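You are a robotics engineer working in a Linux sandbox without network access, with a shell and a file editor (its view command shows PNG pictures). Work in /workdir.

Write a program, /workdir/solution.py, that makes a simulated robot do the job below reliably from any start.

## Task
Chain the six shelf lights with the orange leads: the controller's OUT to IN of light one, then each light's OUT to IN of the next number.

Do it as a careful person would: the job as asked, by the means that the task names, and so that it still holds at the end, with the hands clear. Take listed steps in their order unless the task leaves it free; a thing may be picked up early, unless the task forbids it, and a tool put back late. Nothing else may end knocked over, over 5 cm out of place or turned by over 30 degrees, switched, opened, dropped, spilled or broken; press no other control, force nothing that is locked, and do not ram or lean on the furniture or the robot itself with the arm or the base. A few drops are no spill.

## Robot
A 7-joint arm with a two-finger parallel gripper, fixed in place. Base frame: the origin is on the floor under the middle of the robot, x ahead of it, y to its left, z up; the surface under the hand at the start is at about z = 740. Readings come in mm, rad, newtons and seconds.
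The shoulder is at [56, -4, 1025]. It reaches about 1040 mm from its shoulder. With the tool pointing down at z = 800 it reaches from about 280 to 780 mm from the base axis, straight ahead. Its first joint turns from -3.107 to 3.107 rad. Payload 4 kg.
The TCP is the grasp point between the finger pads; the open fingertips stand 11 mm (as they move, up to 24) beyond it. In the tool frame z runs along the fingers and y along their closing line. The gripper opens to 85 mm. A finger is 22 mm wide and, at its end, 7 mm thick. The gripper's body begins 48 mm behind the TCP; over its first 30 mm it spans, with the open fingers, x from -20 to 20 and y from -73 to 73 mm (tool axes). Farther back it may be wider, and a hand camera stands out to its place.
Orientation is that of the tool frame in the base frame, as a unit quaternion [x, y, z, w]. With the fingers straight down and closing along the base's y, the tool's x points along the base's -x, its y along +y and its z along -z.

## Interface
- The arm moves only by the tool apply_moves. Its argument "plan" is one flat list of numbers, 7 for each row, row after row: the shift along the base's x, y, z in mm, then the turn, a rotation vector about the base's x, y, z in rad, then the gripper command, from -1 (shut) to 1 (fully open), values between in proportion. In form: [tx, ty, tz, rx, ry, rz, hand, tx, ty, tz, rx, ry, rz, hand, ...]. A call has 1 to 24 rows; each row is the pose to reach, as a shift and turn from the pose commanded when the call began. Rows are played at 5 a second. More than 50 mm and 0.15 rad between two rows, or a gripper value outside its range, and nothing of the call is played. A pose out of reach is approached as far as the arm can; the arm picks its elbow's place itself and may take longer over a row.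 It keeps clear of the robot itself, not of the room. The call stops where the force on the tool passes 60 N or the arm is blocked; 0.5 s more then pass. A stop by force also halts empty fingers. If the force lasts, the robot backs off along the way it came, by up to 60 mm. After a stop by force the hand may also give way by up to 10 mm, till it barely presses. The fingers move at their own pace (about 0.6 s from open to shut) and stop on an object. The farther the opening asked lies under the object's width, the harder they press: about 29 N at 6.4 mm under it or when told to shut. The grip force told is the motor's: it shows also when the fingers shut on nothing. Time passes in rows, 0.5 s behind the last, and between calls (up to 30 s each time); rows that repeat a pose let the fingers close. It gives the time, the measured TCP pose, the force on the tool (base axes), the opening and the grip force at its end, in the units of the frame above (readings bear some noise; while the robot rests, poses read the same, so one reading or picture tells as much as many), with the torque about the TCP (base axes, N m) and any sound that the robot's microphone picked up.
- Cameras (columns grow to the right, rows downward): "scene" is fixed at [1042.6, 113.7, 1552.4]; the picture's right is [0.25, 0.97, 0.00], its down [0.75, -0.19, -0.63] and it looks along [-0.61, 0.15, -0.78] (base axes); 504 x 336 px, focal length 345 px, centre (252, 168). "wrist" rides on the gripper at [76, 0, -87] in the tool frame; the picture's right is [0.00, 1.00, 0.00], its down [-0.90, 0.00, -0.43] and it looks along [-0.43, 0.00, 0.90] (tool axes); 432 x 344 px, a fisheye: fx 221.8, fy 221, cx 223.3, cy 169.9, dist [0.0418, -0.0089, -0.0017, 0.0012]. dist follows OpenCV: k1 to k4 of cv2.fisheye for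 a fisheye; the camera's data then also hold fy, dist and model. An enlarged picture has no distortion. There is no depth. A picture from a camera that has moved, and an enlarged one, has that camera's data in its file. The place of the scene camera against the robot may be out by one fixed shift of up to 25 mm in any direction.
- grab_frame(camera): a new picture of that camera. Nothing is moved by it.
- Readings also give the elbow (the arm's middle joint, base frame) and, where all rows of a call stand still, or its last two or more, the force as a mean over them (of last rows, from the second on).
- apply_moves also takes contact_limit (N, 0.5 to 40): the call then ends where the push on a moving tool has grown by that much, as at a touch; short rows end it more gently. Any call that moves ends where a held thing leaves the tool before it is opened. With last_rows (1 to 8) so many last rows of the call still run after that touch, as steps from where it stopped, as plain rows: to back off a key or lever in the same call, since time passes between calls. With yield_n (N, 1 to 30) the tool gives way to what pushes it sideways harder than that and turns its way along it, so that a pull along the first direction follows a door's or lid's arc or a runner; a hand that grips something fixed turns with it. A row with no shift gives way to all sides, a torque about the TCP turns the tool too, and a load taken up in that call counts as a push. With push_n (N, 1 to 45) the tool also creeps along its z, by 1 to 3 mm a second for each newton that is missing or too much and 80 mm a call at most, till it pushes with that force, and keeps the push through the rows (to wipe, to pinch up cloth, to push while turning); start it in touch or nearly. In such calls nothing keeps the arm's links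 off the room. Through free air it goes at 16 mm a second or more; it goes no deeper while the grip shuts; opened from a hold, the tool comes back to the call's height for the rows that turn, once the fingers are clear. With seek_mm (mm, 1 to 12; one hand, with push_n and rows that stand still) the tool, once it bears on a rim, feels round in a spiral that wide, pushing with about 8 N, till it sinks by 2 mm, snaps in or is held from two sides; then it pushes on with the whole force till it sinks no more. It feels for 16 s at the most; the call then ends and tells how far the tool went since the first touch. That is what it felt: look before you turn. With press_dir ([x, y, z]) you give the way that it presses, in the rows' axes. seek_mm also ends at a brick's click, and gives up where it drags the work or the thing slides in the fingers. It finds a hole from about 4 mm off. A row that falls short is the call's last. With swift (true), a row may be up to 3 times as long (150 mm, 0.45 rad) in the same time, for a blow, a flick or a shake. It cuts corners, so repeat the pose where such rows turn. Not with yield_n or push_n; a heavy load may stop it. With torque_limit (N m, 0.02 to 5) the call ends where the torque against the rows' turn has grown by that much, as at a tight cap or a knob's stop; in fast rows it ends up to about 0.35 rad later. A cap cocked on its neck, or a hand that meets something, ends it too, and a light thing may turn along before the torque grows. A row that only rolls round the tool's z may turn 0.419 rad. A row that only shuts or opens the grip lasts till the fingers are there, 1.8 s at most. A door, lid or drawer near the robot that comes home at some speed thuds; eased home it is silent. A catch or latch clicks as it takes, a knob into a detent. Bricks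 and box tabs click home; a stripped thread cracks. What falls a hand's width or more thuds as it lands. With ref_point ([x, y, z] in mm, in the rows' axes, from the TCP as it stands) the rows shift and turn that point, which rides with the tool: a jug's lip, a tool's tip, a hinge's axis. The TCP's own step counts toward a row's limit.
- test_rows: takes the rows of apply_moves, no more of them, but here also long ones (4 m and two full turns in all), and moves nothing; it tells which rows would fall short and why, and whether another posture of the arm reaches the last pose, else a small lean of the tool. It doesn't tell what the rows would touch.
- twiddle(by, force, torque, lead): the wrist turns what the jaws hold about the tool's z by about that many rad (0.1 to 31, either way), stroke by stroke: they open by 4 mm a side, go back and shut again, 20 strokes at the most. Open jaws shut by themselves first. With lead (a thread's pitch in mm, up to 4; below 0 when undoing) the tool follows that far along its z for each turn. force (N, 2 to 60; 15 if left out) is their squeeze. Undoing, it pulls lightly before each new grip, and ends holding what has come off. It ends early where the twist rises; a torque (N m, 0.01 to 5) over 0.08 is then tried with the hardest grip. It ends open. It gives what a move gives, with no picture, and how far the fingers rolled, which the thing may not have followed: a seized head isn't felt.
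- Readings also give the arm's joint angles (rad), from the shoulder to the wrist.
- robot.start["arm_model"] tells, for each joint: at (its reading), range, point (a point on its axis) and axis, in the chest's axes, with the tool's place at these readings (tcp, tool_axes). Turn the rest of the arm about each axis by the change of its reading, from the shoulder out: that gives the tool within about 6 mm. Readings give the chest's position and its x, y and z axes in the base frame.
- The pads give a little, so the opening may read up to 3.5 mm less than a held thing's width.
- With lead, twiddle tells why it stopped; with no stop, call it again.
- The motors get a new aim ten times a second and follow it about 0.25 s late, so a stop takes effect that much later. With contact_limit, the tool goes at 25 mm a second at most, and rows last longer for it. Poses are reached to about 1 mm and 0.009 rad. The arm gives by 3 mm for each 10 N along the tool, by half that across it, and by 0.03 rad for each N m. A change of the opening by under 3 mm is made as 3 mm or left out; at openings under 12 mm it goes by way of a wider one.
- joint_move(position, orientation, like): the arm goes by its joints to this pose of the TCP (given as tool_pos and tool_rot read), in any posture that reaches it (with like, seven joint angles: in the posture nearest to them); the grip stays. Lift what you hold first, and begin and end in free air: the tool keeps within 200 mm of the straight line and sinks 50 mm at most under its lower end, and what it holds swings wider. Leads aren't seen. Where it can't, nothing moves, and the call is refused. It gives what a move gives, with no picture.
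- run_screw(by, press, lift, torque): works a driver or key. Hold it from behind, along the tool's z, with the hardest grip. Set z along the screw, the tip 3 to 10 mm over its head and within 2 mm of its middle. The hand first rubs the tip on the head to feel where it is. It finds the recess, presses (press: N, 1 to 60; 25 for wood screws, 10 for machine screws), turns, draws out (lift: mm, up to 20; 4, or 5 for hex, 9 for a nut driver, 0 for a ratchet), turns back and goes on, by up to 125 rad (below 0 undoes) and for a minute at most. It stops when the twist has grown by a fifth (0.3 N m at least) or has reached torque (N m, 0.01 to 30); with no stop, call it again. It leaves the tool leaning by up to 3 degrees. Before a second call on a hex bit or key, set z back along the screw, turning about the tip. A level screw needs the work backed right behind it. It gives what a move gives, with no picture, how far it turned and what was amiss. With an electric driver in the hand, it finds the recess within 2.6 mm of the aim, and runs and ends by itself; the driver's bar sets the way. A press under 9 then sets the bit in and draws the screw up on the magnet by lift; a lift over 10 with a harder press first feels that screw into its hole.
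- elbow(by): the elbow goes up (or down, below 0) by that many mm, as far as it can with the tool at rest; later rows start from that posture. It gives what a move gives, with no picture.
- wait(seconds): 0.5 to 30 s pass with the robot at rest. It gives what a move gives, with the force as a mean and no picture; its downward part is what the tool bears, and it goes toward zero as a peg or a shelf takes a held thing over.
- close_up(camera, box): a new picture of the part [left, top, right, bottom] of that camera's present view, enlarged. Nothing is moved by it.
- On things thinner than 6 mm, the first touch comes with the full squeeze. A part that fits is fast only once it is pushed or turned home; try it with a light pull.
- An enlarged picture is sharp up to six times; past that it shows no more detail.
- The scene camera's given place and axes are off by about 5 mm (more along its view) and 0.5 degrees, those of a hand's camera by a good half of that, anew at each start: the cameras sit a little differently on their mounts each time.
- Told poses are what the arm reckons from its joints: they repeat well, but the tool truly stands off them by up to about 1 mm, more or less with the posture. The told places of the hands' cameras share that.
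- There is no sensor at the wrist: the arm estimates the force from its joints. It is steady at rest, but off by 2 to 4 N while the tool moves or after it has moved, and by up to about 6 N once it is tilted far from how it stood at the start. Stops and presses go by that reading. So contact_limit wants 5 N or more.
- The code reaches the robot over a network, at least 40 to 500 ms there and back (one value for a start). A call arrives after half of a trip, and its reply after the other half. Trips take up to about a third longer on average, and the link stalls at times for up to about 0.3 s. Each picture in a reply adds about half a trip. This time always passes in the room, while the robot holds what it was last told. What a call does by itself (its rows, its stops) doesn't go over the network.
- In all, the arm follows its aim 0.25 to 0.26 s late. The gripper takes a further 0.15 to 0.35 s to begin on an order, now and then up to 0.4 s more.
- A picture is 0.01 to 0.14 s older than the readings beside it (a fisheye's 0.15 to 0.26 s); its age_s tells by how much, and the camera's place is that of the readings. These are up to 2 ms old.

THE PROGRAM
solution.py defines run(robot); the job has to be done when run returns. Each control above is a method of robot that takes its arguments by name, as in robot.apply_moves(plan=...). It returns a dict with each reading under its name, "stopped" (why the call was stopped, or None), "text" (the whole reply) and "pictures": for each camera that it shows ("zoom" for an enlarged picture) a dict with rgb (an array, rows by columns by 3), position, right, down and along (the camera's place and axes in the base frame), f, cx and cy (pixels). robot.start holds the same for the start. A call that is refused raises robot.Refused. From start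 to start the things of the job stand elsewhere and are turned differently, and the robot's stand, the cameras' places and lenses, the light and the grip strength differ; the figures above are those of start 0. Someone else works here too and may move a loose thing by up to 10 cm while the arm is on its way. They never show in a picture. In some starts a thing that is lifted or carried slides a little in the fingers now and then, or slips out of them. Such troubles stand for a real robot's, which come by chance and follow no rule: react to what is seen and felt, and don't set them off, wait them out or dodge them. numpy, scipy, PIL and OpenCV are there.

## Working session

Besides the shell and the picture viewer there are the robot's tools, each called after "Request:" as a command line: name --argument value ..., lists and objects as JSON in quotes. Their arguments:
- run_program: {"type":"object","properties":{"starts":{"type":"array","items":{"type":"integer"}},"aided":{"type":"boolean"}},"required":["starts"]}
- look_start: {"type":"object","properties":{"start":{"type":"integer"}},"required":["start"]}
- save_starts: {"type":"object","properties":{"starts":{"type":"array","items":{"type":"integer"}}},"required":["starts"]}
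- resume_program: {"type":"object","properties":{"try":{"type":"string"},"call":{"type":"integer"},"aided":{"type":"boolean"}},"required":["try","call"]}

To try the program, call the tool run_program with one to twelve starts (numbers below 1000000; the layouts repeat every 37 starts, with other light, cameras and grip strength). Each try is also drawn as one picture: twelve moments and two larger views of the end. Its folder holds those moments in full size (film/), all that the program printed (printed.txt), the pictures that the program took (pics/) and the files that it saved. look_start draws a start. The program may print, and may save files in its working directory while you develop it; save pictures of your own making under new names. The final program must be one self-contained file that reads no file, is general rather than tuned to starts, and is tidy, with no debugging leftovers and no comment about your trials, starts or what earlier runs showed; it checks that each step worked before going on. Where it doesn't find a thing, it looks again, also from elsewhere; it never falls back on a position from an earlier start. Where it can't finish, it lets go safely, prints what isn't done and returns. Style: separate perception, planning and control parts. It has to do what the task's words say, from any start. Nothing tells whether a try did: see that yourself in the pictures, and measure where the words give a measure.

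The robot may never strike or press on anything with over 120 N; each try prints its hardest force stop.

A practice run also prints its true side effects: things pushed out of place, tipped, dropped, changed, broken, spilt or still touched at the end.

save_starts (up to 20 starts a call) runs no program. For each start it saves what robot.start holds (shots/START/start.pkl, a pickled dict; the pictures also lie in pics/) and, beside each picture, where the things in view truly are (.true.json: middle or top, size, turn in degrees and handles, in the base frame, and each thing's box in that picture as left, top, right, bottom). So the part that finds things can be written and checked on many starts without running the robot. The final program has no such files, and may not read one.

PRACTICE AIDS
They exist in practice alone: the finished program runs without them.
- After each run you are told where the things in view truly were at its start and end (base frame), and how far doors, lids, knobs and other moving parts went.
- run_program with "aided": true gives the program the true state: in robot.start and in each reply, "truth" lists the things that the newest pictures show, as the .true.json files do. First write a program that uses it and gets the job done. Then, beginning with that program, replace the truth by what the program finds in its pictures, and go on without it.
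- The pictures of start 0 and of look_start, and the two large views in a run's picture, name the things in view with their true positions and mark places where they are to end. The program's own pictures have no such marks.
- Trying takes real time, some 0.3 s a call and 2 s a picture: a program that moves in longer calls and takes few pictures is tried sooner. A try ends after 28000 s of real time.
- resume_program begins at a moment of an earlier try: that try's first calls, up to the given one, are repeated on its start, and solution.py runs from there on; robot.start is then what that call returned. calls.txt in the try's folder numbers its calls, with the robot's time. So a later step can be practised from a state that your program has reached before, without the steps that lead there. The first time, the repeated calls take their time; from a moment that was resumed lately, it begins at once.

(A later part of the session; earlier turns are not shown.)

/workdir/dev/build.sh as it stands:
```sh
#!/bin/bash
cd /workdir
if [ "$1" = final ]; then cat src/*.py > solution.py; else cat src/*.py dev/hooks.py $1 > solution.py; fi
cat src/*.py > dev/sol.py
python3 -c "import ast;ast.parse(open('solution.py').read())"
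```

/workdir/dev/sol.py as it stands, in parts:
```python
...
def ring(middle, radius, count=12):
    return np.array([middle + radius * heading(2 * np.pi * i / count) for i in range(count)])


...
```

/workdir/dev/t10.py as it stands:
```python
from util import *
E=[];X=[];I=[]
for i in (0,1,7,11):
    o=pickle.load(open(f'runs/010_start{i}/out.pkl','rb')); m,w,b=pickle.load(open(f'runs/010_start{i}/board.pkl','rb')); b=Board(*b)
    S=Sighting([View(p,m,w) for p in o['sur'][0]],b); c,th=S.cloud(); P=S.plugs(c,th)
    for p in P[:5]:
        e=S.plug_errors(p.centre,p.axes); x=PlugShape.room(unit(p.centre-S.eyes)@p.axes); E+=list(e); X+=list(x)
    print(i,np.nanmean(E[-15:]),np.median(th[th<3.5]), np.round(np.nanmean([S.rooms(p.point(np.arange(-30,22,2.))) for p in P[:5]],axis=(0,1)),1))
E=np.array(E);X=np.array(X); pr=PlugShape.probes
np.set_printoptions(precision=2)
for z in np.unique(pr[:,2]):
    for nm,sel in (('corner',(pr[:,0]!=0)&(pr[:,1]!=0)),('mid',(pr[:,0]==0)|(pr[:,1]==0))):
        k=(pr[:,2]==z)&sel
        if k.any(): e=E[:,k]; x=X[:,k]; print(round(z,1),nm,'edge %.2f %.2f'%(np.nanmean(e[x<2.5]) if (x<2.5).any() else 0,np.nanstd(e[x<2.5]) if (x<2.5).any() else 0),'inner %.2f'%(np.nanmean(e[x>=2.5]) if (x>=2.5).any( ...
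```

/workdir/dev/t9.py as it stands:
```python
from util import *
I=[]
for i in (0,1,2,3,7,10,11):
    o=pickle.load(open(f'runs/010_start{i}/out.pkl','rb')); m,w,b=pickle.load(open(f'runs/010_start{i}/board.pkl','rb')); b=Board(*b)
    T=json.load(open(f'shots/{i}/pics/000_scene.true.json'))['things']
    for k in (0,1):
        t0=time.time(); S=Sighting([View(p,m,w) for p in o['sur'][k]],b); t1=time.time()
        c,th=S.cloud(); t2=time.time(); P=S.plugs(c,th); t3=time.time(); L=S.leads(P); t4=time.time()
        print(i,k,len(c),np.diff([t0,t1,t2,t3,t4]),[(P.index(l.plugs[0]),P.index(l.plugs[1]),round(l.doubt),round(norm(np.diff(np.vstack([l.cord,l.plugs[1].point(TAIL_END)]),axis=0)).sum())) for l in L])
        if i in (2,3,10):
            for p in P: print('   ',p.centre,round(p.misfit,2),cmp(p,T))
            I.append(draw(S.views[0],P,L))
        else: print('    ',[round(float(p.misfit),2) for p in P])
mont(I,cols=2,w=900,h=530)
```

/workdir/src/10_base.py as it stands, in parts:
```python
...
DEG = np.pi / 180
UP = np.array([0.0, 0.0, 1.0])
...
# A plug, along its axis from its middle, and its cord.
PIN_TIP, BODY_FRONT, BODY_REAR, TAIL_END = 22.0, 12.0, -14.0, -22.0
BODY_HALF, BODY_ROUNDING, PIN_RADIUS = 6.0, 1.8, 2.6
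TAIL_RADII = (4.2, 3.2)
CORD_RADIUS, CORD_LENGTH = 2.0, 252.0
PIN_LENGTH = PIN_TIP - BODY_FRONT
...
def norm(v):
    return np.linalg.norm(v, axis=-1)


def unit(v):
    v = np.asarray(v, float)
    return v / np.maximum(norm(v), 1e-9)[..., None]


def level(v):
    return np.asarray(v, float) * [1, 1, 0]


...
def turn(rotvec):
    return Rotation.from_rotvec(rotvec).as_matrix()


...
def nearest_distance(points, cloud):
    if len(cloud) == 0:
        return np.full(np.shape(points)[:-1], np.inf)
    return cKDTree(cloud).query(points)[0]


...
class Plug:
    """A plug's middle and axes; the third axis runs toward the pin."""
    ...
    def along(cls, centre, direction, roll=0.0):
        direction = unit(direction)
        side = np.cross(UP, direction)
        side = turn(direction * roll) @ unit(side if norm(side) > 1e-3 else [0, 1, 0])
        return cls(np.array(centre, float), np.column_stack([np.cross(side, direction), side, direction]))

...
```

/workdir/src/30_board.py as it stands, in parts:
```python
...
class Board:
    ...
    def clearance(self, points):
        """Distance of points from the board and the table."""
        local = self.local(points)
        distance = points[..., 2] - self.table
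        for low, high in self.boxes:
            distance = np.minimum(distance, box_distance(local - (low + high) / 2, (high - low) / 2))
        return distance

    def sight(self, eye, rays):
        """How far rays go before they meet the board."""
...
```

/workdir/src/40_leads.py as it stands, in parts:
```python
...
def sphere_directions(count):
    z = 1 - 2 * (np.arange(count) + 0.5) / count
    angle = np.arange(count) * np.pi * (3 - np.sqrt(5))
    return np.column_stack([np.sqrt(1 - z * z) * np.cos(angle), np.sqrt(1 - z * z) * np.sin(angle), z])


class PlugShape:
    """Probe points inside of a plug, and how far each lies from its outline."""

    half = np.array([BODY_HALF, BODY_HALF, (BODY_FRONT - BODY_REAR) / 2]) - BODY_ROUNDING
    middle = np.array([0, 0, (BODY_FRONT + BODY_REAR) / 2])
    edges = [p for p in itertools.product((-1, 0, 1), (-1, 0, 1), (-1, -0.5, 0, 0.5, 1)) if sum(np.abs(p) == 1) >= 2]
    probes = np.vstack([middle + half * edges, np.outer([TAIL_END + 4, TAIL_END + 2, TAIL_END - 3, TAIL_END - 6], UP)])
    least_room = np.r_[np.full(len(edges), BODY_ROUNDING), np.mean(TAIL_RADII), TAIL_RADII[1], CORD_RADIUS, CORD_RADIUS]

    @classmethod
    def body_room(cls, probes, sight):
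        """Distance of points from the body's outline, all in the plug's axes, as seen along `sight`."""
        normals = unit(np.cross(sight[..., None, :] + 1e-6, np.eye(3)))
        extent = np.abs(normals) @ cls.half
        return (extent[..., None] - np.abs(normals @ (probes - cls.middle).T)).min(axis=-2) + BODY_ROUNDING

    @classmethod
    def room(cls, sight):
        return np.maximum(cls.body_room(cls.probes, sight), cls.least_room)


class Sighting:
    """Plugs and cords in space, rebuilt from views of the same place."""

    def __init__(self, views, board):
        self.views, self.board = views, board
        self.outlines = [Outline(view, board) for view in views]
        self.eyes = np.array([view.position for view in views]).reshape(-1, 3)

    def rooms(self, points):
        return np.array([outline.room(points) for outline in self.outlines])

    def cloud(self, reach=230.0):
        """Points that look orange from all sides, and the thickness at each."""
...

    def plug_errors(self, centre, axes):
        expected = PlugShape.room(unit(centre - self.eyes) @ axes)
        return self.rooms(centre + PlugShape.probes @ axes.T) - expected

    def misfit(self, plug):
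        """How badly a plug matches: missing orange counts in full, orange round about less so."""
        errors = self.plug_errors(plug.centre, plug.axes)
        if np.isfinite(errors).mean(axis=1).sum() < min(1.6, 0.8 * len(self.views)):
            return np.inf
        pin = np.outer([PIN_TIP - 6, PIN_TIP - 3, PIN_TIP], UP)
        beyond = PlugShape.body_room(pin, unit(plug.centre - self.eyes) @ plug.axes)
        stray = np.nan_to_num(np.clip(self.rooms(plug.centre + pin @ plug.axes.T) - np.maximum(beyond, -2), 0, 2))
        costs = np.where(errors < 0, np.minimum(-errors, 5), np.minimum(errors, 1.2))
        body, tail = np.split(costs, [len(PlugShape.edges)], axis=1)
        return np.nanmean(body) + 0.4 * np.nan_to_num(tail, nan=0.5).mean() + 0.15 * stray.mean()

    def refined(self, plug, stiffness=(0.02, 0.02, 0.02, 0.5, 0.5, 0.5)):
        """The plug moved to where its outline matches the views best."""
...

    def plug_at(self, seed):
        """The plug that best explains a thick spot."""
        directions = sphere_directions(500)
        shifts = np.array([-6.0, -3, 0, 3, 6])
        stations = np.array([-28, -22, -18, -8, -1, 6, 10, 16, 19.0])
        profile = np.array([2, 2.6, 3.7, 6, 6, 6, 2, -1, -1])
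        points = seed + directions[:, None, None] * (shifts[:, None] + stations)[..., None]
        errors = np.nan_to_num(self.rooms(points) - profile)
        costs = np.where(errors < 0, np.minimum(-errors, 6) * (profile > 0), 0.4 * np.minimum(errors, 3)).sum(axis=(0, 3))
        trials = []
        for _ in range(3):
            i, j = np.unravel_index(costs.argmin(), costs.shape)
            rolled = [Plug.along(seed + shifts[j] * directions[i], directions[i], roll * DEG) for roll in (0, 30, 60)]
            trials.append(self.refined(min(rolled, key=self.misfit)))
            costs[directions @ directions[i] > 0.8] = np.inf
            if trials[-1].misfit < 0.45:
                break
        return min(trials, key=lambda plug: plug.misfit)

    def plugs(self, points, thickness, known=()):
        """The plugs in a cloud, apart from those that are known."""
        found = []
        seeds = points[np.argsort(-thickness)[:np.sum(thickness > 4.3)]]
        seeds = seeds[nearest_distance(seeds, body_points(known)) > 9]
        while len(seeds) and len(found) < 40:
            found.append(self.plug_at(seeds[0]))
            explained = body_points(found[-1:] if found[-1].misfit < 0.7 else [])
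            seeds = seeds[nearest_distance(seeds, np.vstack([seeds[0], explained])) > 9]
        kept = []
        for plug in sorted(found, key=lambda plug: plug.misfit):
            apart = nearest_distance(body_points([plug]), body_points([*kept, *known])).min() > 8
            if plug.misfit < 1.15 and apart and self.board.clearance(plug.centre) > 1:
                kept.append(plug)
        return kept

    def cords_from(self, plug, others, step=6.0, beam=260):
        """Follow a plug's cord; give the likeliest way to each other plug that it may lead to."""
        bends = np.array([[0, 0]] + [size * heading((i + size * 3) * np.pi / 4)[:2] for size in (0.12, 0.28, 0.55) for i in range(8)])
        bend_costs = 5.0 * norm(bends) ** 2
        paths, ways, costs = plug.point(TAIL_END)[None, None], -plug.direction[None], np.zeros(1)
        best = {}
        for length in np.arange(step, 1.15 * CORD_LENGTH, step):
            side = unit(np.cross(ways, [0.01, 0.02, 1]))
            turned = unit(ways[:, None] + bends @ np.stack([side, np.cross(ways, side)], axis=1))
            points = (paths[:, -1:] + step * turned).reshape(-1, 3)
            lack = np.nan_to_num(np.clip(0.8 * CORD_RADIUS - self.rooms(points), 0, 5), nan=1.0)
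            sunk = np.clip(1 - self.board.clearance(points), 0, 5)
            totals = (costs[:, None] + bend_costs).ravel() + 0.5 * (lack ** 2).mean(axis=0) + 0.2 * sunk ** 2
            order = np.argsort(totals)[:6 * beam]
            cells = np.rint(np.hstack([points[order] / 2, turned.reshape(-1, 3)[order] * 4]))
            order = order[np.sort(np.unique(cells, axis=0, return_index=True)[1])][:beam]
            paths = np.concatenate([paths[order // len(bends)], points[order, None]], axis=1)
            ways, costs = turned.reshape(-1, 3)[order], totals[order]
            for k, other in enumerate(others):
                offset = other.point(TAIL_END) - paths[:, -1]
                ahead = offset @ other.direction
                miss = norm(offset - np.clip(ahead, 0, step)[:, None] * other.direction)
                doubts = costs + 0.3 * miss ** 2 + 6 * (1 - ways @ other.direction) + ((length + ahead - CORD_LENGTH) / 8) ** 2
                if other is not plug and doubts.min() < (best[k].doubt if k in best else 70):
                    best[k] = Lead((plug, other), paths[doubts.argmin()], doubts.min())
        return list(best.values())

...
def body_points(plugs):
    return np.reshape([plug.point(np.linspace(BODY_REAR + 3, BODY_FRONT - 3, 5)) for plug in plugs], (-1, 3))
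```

```bash
cd /workdir && python3 - <<'E'
s=open('src/40_leads.py').read()
a=s.index("class PlugShape"); b=s.index("class Sighting")
s=s[:a]+'''class PlugShape:
    """Probe points inside of a plug, and how far points lie from its outline."""

    half = np.array([BODY_HALF + 0.25, BODY_HALF + 0.25, (BODY_FRONT - BODY_REAR) / 2]) - BODY_ROUNDING
    middle = np.array([0, 0, (BODY_FRONT + BODY_REAR) / 2])
    edges = [*itertools.product((-1, 1), (-1, 1), (-0.8, -0.3, 0.3, 0.8)), (1, 0, 1), (-1, 0, 1), (0, 1, 1), (0, -1, 1), (0, 0, 1)]
    probes = np.vstack([middle + half * edges, np.outer(TAIL_END + np.array([5, 2, -2, -6]), UP)])
    pin = np.outer([PIN_TIP - 6, PIN_TIP - 3, PIN_TIP], UP)
    tail = np.outer(TAIL_END + np.array([8, 5, 2, -2, -6]), UP)
    tail_radii = np.array([4.7, 4.15, 3.4, 2.4, 2.1])

    @classmethod
    def room(cls, points, sight):
        """Distance of points from the orange outline as seen along `sight`, all in the plug's axes."""
        normals = unit(np.cross(sight[:, None] + 1e-6, np.eye(3)))
        extent = np.abs(normals) @ cls.half
        body = (extent[..., None] - np.abs(normals @ (points - cls.middle).T)).min(axis=1) + BODY_ROUNDING
        offsets = points[:, None] - cls.tail
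        across = np.sqrt(np.maximum(norm(offsets)[..., None] ** 2 - (offsets @ sight.T) ** 2, 0))
        return np.maximum(body, (cls.tail_radii[:, None] - across).max(axis=1).T)


'''+s[b:]
s=s.replace("expected = PlugShape.room(unit(centre - self.eyes) @ axes)","expected = PlugShape.room(PlugShape.probes, unit(centre - self.eyes) @ axes)")
s=s.replace('''        pin = np.outer([PIN_TIP - 6, PIN_TIP - 3, PIN_TIP], UP)
        beyond = PlugShape.body_room(pin, unit(plug.centre - self.eyes) @ plug.axes)
        stray = np.nan_to_num(np.clip(self.rooms(plug.centre + pin @ plug.axes.T) - np.maximum(beyond, -2), 0, 2))
''','''        beyond = np.maximum(PlugShape.room(PlugShape.pin, unit(plug.centre - self.eyes) @ plug.axes), -2)
        stray = np.nan_to_num(np.clip(self.rooms(plug.centre + PlugShape.pin @ plug.axes.T) - beyond, 0, 2))
''')
s=s.replace('''        return np.nanmean(body) + 0.4 * np.nan_to_num(tail, nan=0.5).mean() + 0.15 * stray.mean()''','''        return np.nanmean(body) + 0.4 * np.nanmean(np.r_[tail.ravel(), 0.5]) + 0.1 * stray.mean()''')
a=s.index("    def plug_at"); b=s.index("    def cords_from")
s=s[:a]+'''    def plug_at(self, seed):
        """The plug that best explains a thick spot."""
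        directions = sphere_directions(500)
        shifts = np.array([-9.0, -6, -3, 0, 3, 6, 9])
        stations = np.array([-28, -22, -18, -13, -8, -1, 6, 10, 16, 19.0])
        profile = np.array([2, 2.8, 3.9, 5, 6.5, 6.5, 6, 2.5, -1, -1])
        points = seed + directions[:, None, None] * (shifts[:, None] + stations)[..., None]
        errors = np.nan_to_num(self.rooms(points) - profile)
        costs = np.where(errors < 0, np.minimum(-errors, 6) * (profile > 0), 0.4 * np.minimum(errors, 3)).sum(axis=(0, 3))
        guesses = []
        if seed[2] < self.board.table + 3 * BODY_HALF:
            lying = level(seed) + UP * (self.board.table + BODY_HALF)
            guesses.append([Plug.along(lying + shift * way, way) for way in ring(np.zeros(3), 1, 24) for shift in (-6, 0, 6)])
        for _ in range(3):
            i, j = np.unravel_index(costs.argmin(), costs.shape)
            guesses.append([Plug.along(seed + shifts[j] * directions[i], directions[i], roll * DEG) for roll in (0, 30, 60)])
            costs[directions @ directions[i] > 0.8] = np.inf
        trials = []
        for group in guesses:
            trials.append(self.refined(min(group, key=self.misfit)))
            if trials[-1].misfit < self.CLEAR_FIT:
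                break
        return min(trials, key=lambda plug: plug.misfit)

    def plugs(self, points, thickness, known=()):
        """The plugs in a cloud, apart from those that are known."""
        found = []
        seeds = points[np.argsort(-thickness)[:np.sum(thickness > 4.6)]]
        seeds = seeds[nearest_distance(seeds, body_points(known)) > 10]
        while len(seeds) and len(found) < 40:
            found.append(self.plug_at(seeds[0]))
            explained = body_points(found[-1:] if found[-1].misfit < self.FAIR_FIT else [])
            seeds = seeds[(nearest_distance(seeds, explained) > 10) & (norm(seeds - seeds[0]) > 6)]
        kept = []
        for plug in sorted(found, key=lambda plug: plug.misfit):
            apart = nearest_distance(body_points([plug]), body_points([*kept, *known])).min() > 9
            if plug.misfit < self.WORST_FIT and apart and self.board.clearance(plug.centre) > 1:
                kept.append(plug)
        return kept

'''+s[b:]
s=s.replace('''rebuilt from views of the same place."""
''','''rebuilt from views of the same place."""

    CLEAR_FIT, FAIR_FIT, WORST_FIT = 0.45, 0.7, 1.1
''')
open('src/40_leads.py','w').write(s)
s=open('src/10_base.py').read()
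s=s.replace("TAIL_RADII = (4.2, 3.2)\n","").replace("2.0, 252.0","2.0, 249.0").replace("22.0, 12.0, -14.0, -22.0","22.0, 13.0, -13.0, -21.0")
open('src/10_base.py','w').write(s)
E
dev/build.sh; python3 dev/t10.py | tail -12; python3 dev/t9.py | cut -c1-150 | head -48
```

```text
0 0 6448 [1.4 0.3 2.1 3.8] [(4, 6, 1, 246), (5, 3, 1, 247), (1, 0, 1, 247), (7, 8, 3, 248)]
     [0.33, 0.33, 0.37, 0.4, 0.44, 0.48, 0.5, 0.58, 0.72]
0 1 2231 [1.3 0.1 1.4 1.5] [(1, 2, 1, 247), (0, 3, 44, 285)]
     [0.45, 0.54, 0.59, 0.76]
1 0 8362 [1.2 0.4 2.7 3.8] [(2, 6, 1, 247), (1, 0, 1, 247), (4, 3, 1, 247), (7, 5, 1, 247)]
     [0.37, 0.39, 0.44, 0.45, 0.5, 0.5, 0.52, 0.52, 0.68, 0.72]
1 1 2949 [1.2 0.1 0.4 1.5] [(2, 3, 1, 247), (1, 0, 1, 248)]
     [0.37, 0.39, 0.42, 0.43]
2 0 6494 [1.3 0.4 7.  4.2] [(5, 3, 1, 249), (1, 2, 1, 250), (0, 4, 1, 251), (6, 7, 3, 251)]
    [264.2 437.1 745.2] 0.44 err [-0.8  0.1 -0.8] along 0.6 dyaw -0 tilt 85/90
    [201.7 451.8 744.3] 0.45 err [-1.3  1.8 -1.7] along -0.4 dyaw 3 tilt 88/90
    [413.4 650.7 744. ] 0.46 err [-0.6  2.7 -2. ] along 1.4 dyaw -1 tilt 89/90
    [309.4 443.9 746. ] 0.51 err [ 0.4 -0.1 -0. ] along -0.3 dyaw -2 tilt 87/90
    [457.2 220.4 744.5] 0.58 err [ 0.2 -0.6 -1.5] along 0.4 dyaw 3 tilt 81/90
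    [503.1 229.3 745.9] 0.6 err [ 0.1  0.3 -0.1] along -0.2 dyaw -1 tilt 88/90
    [784.8 332.4 744.5] 0.7 err [ 2.8  0.4 -1.5] along 2.1 dyaw 4 tilt 88/90
    [576.  130.8 745.9] 0.72 err [ 1.   0.8 -0.1] along -1.3 dyaw 1 tilt 88/90
    [333.9 340.4 746. ] 0.74 err [ 0.9 -0.6  0. ] along -1.1 dyaw 1 tilt 85/90
2 1 2313 [1.2 0.1 1.5 1.4] [(2, 1, 1, 248)]
    [782.2 333.2 746.4] 0.48 err [0.2 1.2 0.4] along 1.0 dyaw 0 tilt 89/90
    [866.5 351.5 747. ] 0.51 NONE
    [702.1 114.7 748.5] 0.73 NONE
3 0 6378 [1.7 0.4 8.  5. ] [(2, 4, 1, 249), (0, 1, 1, 249), (3, 6, 1, 249)]
    [340.  323.4 745. ] 0.33 err [-0.  -0.6 -1. ] along -0.4 dyaw -1 tilt 90/90
    [546.6 121.7 745.4] 0.36 err [-0.4 -0.3 -0.6] along -0.1 dyaw 2 tilt 90/90
    [585.   38.7 745.5] 0.37 err [-0.  -0.3 -0.5] along 0.2 dyaw 2 tilt 90/90
    [414.9 324.7 746.3] 0.41 err [ 0.9 -0.3  0.3] along -0.9 dyaw -1 tilt 88/90
    [428.3 278.4 747.2] 0.43 err [ 0.3 -1.6  1.2] along -1.7 dyaw 0 tilt 86/89
    [447.9 597.6 745.5] 0.47 err [-1.1  1.6 -0.5] along 0.3 dyaw -0 tilt 89/90
    [623.4 125.2 746.6] 0.56 err [0.4 0.2 0.6] along 0.1 dyaw 0 tilt 88/90
    [726.4 131.7 748.3] 0.75 err [1.4 1.7 2.3] along -1.6 dyaw -7 tilt 80/90
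    [843.9 205.6 749.8] 0.78 NONE
3 1 2133 [1.4 0.1 2.5 1.8] [(1, 0, 1, 248), (2, 3, 2, 249)]
    [975.2 278.6 747.5] 0.44 err [0.2 1.6 1.5] along 1.1 dyaw 0 tilt 88/90
    [726.7 131.  747.3] 0.52 err [1.7 1.  1.3] along -1.9 dyaw 0 tilt 88/90
    [701.9 -44.6 745.8] 0.61 NONE
    [844.1 206.  751.3] 0.76 NONE
7 0 6213 [1.5 0.4 2.7 4.9] [(3, 2, 1, 247), (1, 0, 1, 246), (6, 4, 1, 245), (7, 8, 2, 247)]
     [0.41, 0.41, 0.43, 0.45, 0.46, 0.47, 0.51, 0.62, 0.7]
7 1 2100 [1.7 0.2 1.1 1.7] [(1, 0, 1, 246)]
     [0.42, 0.45, 0.64]
10 0 7195 [ 1.7  0.5 10.4  3.8] [(4, 2, 1, 249), (1, 6, 1, 249), (0, 3, 1, 250), (7, 8, 57, 191)]
    [300.1 284.4 744.8] 0.41 err [ 1.1 -1.6 -1.2] along -1.9 dyaw -1 tilt 88/90
    [539.6 -35.6 745.7] 0.41 err [ 1.6 -1.6 -0.3] along 2.3 dyaw 3 tilt 88/90
    [495.8  58.8 745.9] 0.41 err [ 0.8 -1.2 -0.1] along 1.4 dyaw 1 tilt 89/90
    [512.   87.2 745.7] 0.44 err [ 1.  -0.8 -0.3] along 1.2 dyaw 3 tilt 81/90
    [277.7 250.  742.3] 0.52 err [-0.3 -2.  -3.7] along -1.2 dyaw 0 tilt 87/90
    [403.  515.8 743.6] 0.54 err [ 0.   0.8 -2.4] along 0.5 dyaw -0 tilt 90/90Traceback (most recent call last):
  File "/workdir/dev/t10.py", line 7, in <module>
    e=S.plug_errors(p.centre,p.axes); x=PlugShape.room(unit(p.centre-S.eyes)@p.axes); E+=list(e); X+=list(x)
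                                        ~~~~~~~~~~~~~~^^^^^^^^^^^^^^^^^^^^^^^^^^^^^^
TypeError: PlugShape.room() missing 1 required positional argument: 'sight'
```

```bash
cd /workdir && python3 - <<'E'
s=open('src/40_leads.py').read()
a=s.index("    @classmethod\n    def room(cls"); b=s.index("class Sighting")
s=s[:a]+'''    @classmethod
    def room(cls, points, sight):
        """Distance of points from the orange outline as seen along `sight`, all in the plug's axes."""
        normals = unit(np.cross(sight[..., None, :] + 1e-6, np.eye(3)))
        extent = np.abs(normals) @ cls.half
        body = (extent[..., None] - np.abs(normals @ (points - cls.middle).T)).min(axis=-2) + BODY_ROUNDING
        offsets = points - cls.tail[:, None]
        across = np.sqrt(np.maximum(norm(offsets) ** 2 - np.tensordot(sight, offsets, (-1, -1)) ** 2, 0))
        return np.maximum(body, (cls.tail_radii[:, None] - across).max(axis=-2))


'''+s[b:]
a=s.index("    def plug_errors"); b=s.index("    def plugs(")
s=s[:a]+'''    def compare(self, probes, centres, axes):
        """The room seen and the room expected at the probes, by view, trial plug and probe."""
        sight = np.einsum("vki,kij->vkj", unit(centres - self.eyes[:, None]), axes)
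        points = centres[:, :, None] + probes @ axes.transpose(0, 2, 1)
        return np.array([o.room(p) for o, p in zip(self.outlines, points)]), PlugShape.room(probes, sight)

    def misfits(self, centres, axes):
        """How badly trial plugs match: missing orange counts in full, orange round about less so."""
        errors = np.subtract(*self.compare(PlugShape.probes, centres, axes))
        seen = np.isfinite(errors)
        costs = np.nan_to_num(np.where(errors < 0, np.minimum(-errors, 5), np.minimum(errors, 1.0)))
        mean = (costs * PlugShape.weights).sum(axis=(0, 2)) / np.maximum(seen.sum(axis=(0, 2)), 1)
        at_pin, expected = self.compare(PlugShape.pin, centres, axes)
        stray = np.nan_to_num(np.clip(at_pin - np.maximum(expected, -2), 0, 2)).mean(axis=(0, 2))
        in_view = seen.mean(axis=2).sum(axis=0) >= min(1.6, 0.7 * len(self.views))
        return np.where(in_view, mean + 0.1 * stray, np.inf)

    def refined(self, guesses, rounds=14, hold=(0.0,) * 6):
        """Trial plugs, each moved to where its outline matches best.  Every view may be off
        by a little.  `hold` is the stiffness with which shift and turn stay at the guess."""
        count = len(self.views)
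        start, start_axes = np.array([g.centre for g in guesses]), np.array([g.axes for g in guesses])
        stiffness = np.r_[hold, np.full(3 * count, 2.0 if count > 1 else 1e6)]
        damping = np.r_[[0.15] * 3, [25.0] * 3, np.zeros(3 * count)]
        x = np.zeros((len(guesses), len(stiffness)))

        def posed(x):
            return start + x[:, :3] + x[:, 6:].reshape(-1, count, 3).swapaxes(0, 1), turn(x[:, 3:6]) @ start_axes

        def errors_at(x):
            return np.subtract(*self.compare(PlugShape.probes, *posed(x))).swapaxes(0, 1)

        for scale in np.geomspace(2.0, 0.6, rounds):
            errors = errors_at(x)
            nudges = np.eye(6, x.shape[1]) * np.repeat([0.3, 0.02], 3)[:, None]
            slopes = np.nan_to_num(np.stack([(errors_at(x + h) - errors) / h.sum() for h in nudges], axis=-1))
            own = slopes[..., None, :3] * np.eye(count)[:, None, :, None]
            slopes = np.concatenate([slopes, own.reshape(*errors.shape, -1)], axis=-1).reshape(len(x), -1, x.shape[1])
            errors = np.nan_to_num(errors).reshape(len(x), -1, 1)
            weighted = (slopes * (1 + (errors / scale) ** 2) ** np.where(errors > 0, -1.5, -0.5)).swapaxes(1, 2)
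            x = x - np.linalg.solve(weighted @ slopes + np.diag(stiffness + damping),
                                    weighted @ errors + (stiffness * x)[..., None])[..., 0]
        centres, axes = posed(x)
        misfits = self.misfits(centres, axes) + 0.04 * (x[:, 6:] ** 2).sum(axis=1) / count
        return sorted(map(Plug, start + x[:, :3], axes, misfits), key=lambda plug: plug.misfit)

    def plug_at(self, seed):
        """The plug that best explains a thick spot."""
        directions = sphere_directions(400)
        shifts = np.array([-9.0, -6, -3, 0, 3, 6, 9])
        stations = np.array([-27, -21, -17, -12, -7, 0, 7, 11, 17, 20.0])
        profile = np.array([2, 2.8, 3.9, 5, 6.5, 6.5, 6, 2, -1, -1])
        points = seed + directions[:, None, None] * (shifts[:, None] + stations)[..., None]
        errors = np.nan_to_num(self.rooms(points) - profile)
        costs = np.where(errors < 0, np.minimum(-errors, 6) * (profile > 0), 0.4 * np.minimum(errors, 3)).sum(axis=(0, 3))
        guesses = []
        for _ in range(6):
            i, j = np.unravel_index(costs.argmin(), costs.shape)
            guesses += [Plug.along(seed + shifts[j] * directions[i], directions[i], roll * DEG) for roll in (0, 30, 60)]
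            costs[directions @ directions[i] > 0.85] = np.inf
        if seed[2] < self.board.table + 3 * BODY_HALF:
            guesses += [Plug.along(level(seed) + UP * (self.board.table + BODY_HALF), way) for way in ring(np.zeros(3), 1, 10)]
        return self.refined(self.refined(guesses, rounds=6)[:5])[0]

'''+s[b:]
s=s.replace("    pin = np.outer([PIN_TIP - 6","    weights = np.where(np.arange(len(probes)) < len(edges), 1.0, 2.5)\n    pin = np.outer([PIN_TIP - 6")
s=s.replace("CLEAR_FIT, FAIR_FIT, WORST_FIT = 0.45, 0.7, 1.1","FAIR_FIT, WORST_FIT = 0.6, 1.0")
open('src/40_leads.py','w').write(s)
E
dev/build.sh; python3 dev/t9.py | cut -c1-150 | head -64
```

```text
0 0 6448 [1.8 0.5 1.4 5.8] [(1, 0, 1, 247), (5, 4, 1, 246), (2, 6, 1, 247), (8, 7, 3, 248)]
     [0.23, 0.25, 0.26, 0.27, 0.28, 0.31, 0.41, 0.46, 0.5]
0 1 2231 [1.8 0.2 0.8 2.5] [(2, 1, 1, 248), (0, 3, 37, 287)]
     [0.24, 0.24, 0.3, 0.6]
1 0 8362 [1.7 0.6 1.5 6.6] [(2, 3, 1, 247), (7, 6, 1, 247), (0, 1, 1, 247), (5, 4, 1, 247)]
     [0.27, 0.28, 0.28, 0.29, 0.34, 0.34, 0.35, 0.38, 0.52, 0.56]
1 1 2949 [1.7 0.2 0.5 2. ] [(2, 0, 1, 247), (1, 3, 1, 248)]
     [0.29, 0.3, 0.31, 0.32]
2 0 6494 [1.4 0.4 1.7 5.7] [(2, 4, 1, 250), (1, 3, 1, 249), (5, 0, 1, 250), (6, 7, 2, 249)]
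    [264.  437.1 744.9] 0.31 err [-1.   0.1 -1.1] along 0.7 dyaw -1 tilt 88/90
    [309.3 443.9 745.3] 0.33 err [ 0.3 -0.1 -0.7] along -0.3 dyaw -1 tilt 88/90
    [202.1 451.6 745.1] 0.33 err [-0.9  1.6 -0.9] along -0.6 dyaw 3 tilt 88/90
    [503.3 228.7 744.9] 0.33 err [ 0.3 -0.3 -1.1] along 0.4 dyaw 3 tilt 90/90
    [413.5 650.5 744.4] 0.37 err [-0.5  2.5 -1.6] along 1.3 dyaw -0 tilt 90/90
    [457.2 220.3 744.3] 0.45 err [ 0.2 -0.7 -1.7] along 0.3 dyaw 2 tilt 82/90
    [783.5 332.8 745.8] 0.48 err [ 1.5  0.8 -0.2] along 1.6 dyaw 3 tilt 90/90
    [575.9 131.5 747.5] 0.53 err [0.9 1.5 1.5] along -1.6 dyaw -3 tilt 87/90
    [333.9 340.7 746.6] 0.55 err [ 0.9 -0.3  0.6] along -0.9 dyaw 1 tilt 85/90
2 1 2313 [1.6 0.2 0.6 1.8] [(2, 1, 1, 249)]
    [782.5 333.4 746.3] 0.25 err [0.5 1.4 0.3] along 1.3 dyaw -1 tilt 85/90
    [866.9 351.7 746.3] 0.37 NONE
    [702.2 114.1 747.4] 0.51 NONE
3 0 6378 [1.7 0.5 2.2 5.2] [(4, 1, 1, 249), (2, 5, 1, 249), (0, 3, 1, 250)]
    [340.2 323.5 745.6] 0.23 err [ 0.2 -0.5 -0.4] along -0.5 dyaw -1 tilt 90/90
    [585.   38.6 745.3] 0.24 err [-0.  -0.4 -0.7] along 0.3 dyaw 3 tilt 89/90
    [623.6 124.7 746.1] 0.25 err [ 0.6 -0.3  0.1] along 0.7 dyaw 3 tilt 90/90
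    [546.6 121.6 745.6] 0.26 err [-0.4 -0.4 -0.4] along -0.1 dyaw 3 tilt 89/90
    [428.4 278.5 747.7] 0.32 err [ 0.4 -1.5  1.7] along -1.7 dyaw 0 tilt 85/89
    [414.9 324.6 746.5] 0.33 err [ 0.9 -0.4  0.5] along -0.9 dyaw -0 tilt 88/90
    [448.  597.4 746. ] 0.38 err [-1.   1.4 -0. ] along 0.2 dyaw 0 tilt 89/90
    [725.7 132.  750.1] 0.49 err [0.7 2.  4.1] along -2.0 dyaw 3 tilt 86/90
    [842.9 206.  750.8] 0.56 NONE
3 1 2133 [1.7 0.2 0.8 2.1] [(1, 0, 1, 248), (3, 2, 2, 249)]
    [975.3 278.6 747.4] 0.3 err [0.3 1.6 1.4] along 1.2 dyaw 1 tilt 85/90
    [727.  131.1 749.1] 0.37 err [2.  1.1 3.1] along -2.1 dyaw 1 tilt 86/90
    [701.9 -44.  746.7] 0.53 NONE
    [844.1 206.1 751.3] 0.56 NONE
7 0 6213 [1.4 0.4 1.3 4.5] [(0, 3, 1, 246), (6, 4, 1, 246), (1, 2, 1, 246), (7, 8, 2, 245)]
     [0.27, 0.32, 0.32, 0.32, 0.33, 0.33, 0.34, 0.45, 0.45]
7 1 2100 [1.8 0.1 0.6 1.8] [(0, 1, 1, 246)]
     [0.29, 0.34, 0.52]
10 0 7195 [1.8 0.5 2.8 5.2] [(4, 1, 1, 249), (3, 0, 1, 249), (2, 6, 1, 249), (7, 8, 57, 190)]
    [511.9  87.3 746. ] 0.26 err [ 0.9 -0.7  0. ] along 1.1 dyaw 2 tilt 90/90
    [495.9  58.9 746.3] 0.28 err [ 0.9 -1.1  0.3] along 1.4 dyaw 2 tilt 89/90
    [539.6 -35.2 746.4] 0.29 err [ 1.6 -1.2  0.4] along 2.0 dyaw 3 tilt 89/90
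    [299.9 284.4 744.3] 0.3 err [ 0.9 -1.6 -1.7] along -1.8 dyaw -1 tilt 89/90
    [278.4 250.2 743.9] 0.35 err [ 0.4 -1.8 -2.1] along -1.5 dyaw -2 tilt 89/90
    [403.2 515.7 743.9] 0.43 err [ 0.2  0.7 -2.1] along 0.6 dyaw -0 tilt 89/90
    [363.  193.3 746.1] 0.44 err [ 2.  -1.7  0.1] along -2.5 dyaw 1 tilt 87/90
    [762.2 175.9 748.4] 0.62 err [-0.8 -0.1  2.4] along -0.2 dyaw 1 tilt 88/89
    [616.    3.5 747.1] 0.64 NONE
10 1 2112 [1.7 0.2 0.7 2.2] [(0, 1, 1, 249), (3, 2, 1, 248)]
    [820.9 205.5 746. ] 0.25 NONE
    [614.9   3.5 746.1] 0.29 NONE
    [632.2 -77.1 747.8] 0.38 err [ 2.2 -0.1  1.8] along -1.3 dyaw 0 tilt 89/90
    [763.9 175.4 745.5] 0.53 err [ 0.9 -0.6 -0.5] along -0.3 dyaw -2 tilt 85/89
11 0 7881 [1.4 0.5 2.9 5.1] [(4, 0, 1, 248), (2, 1, 1, 248), (7, 3, 1, 246), (5, 6, 1, 248), (8, 10, 4, 245)]
     [0.25, 0.29, 0.3, 0.32, 0.32, 0.33, 0.36, 0.38, 0.47, 0.54, 0.61]
11 1 2137 [1.4 0.2 0.4 1.8] [(1, 2, 1, 248)]
     [0.34, 0.37, 0.39]
```

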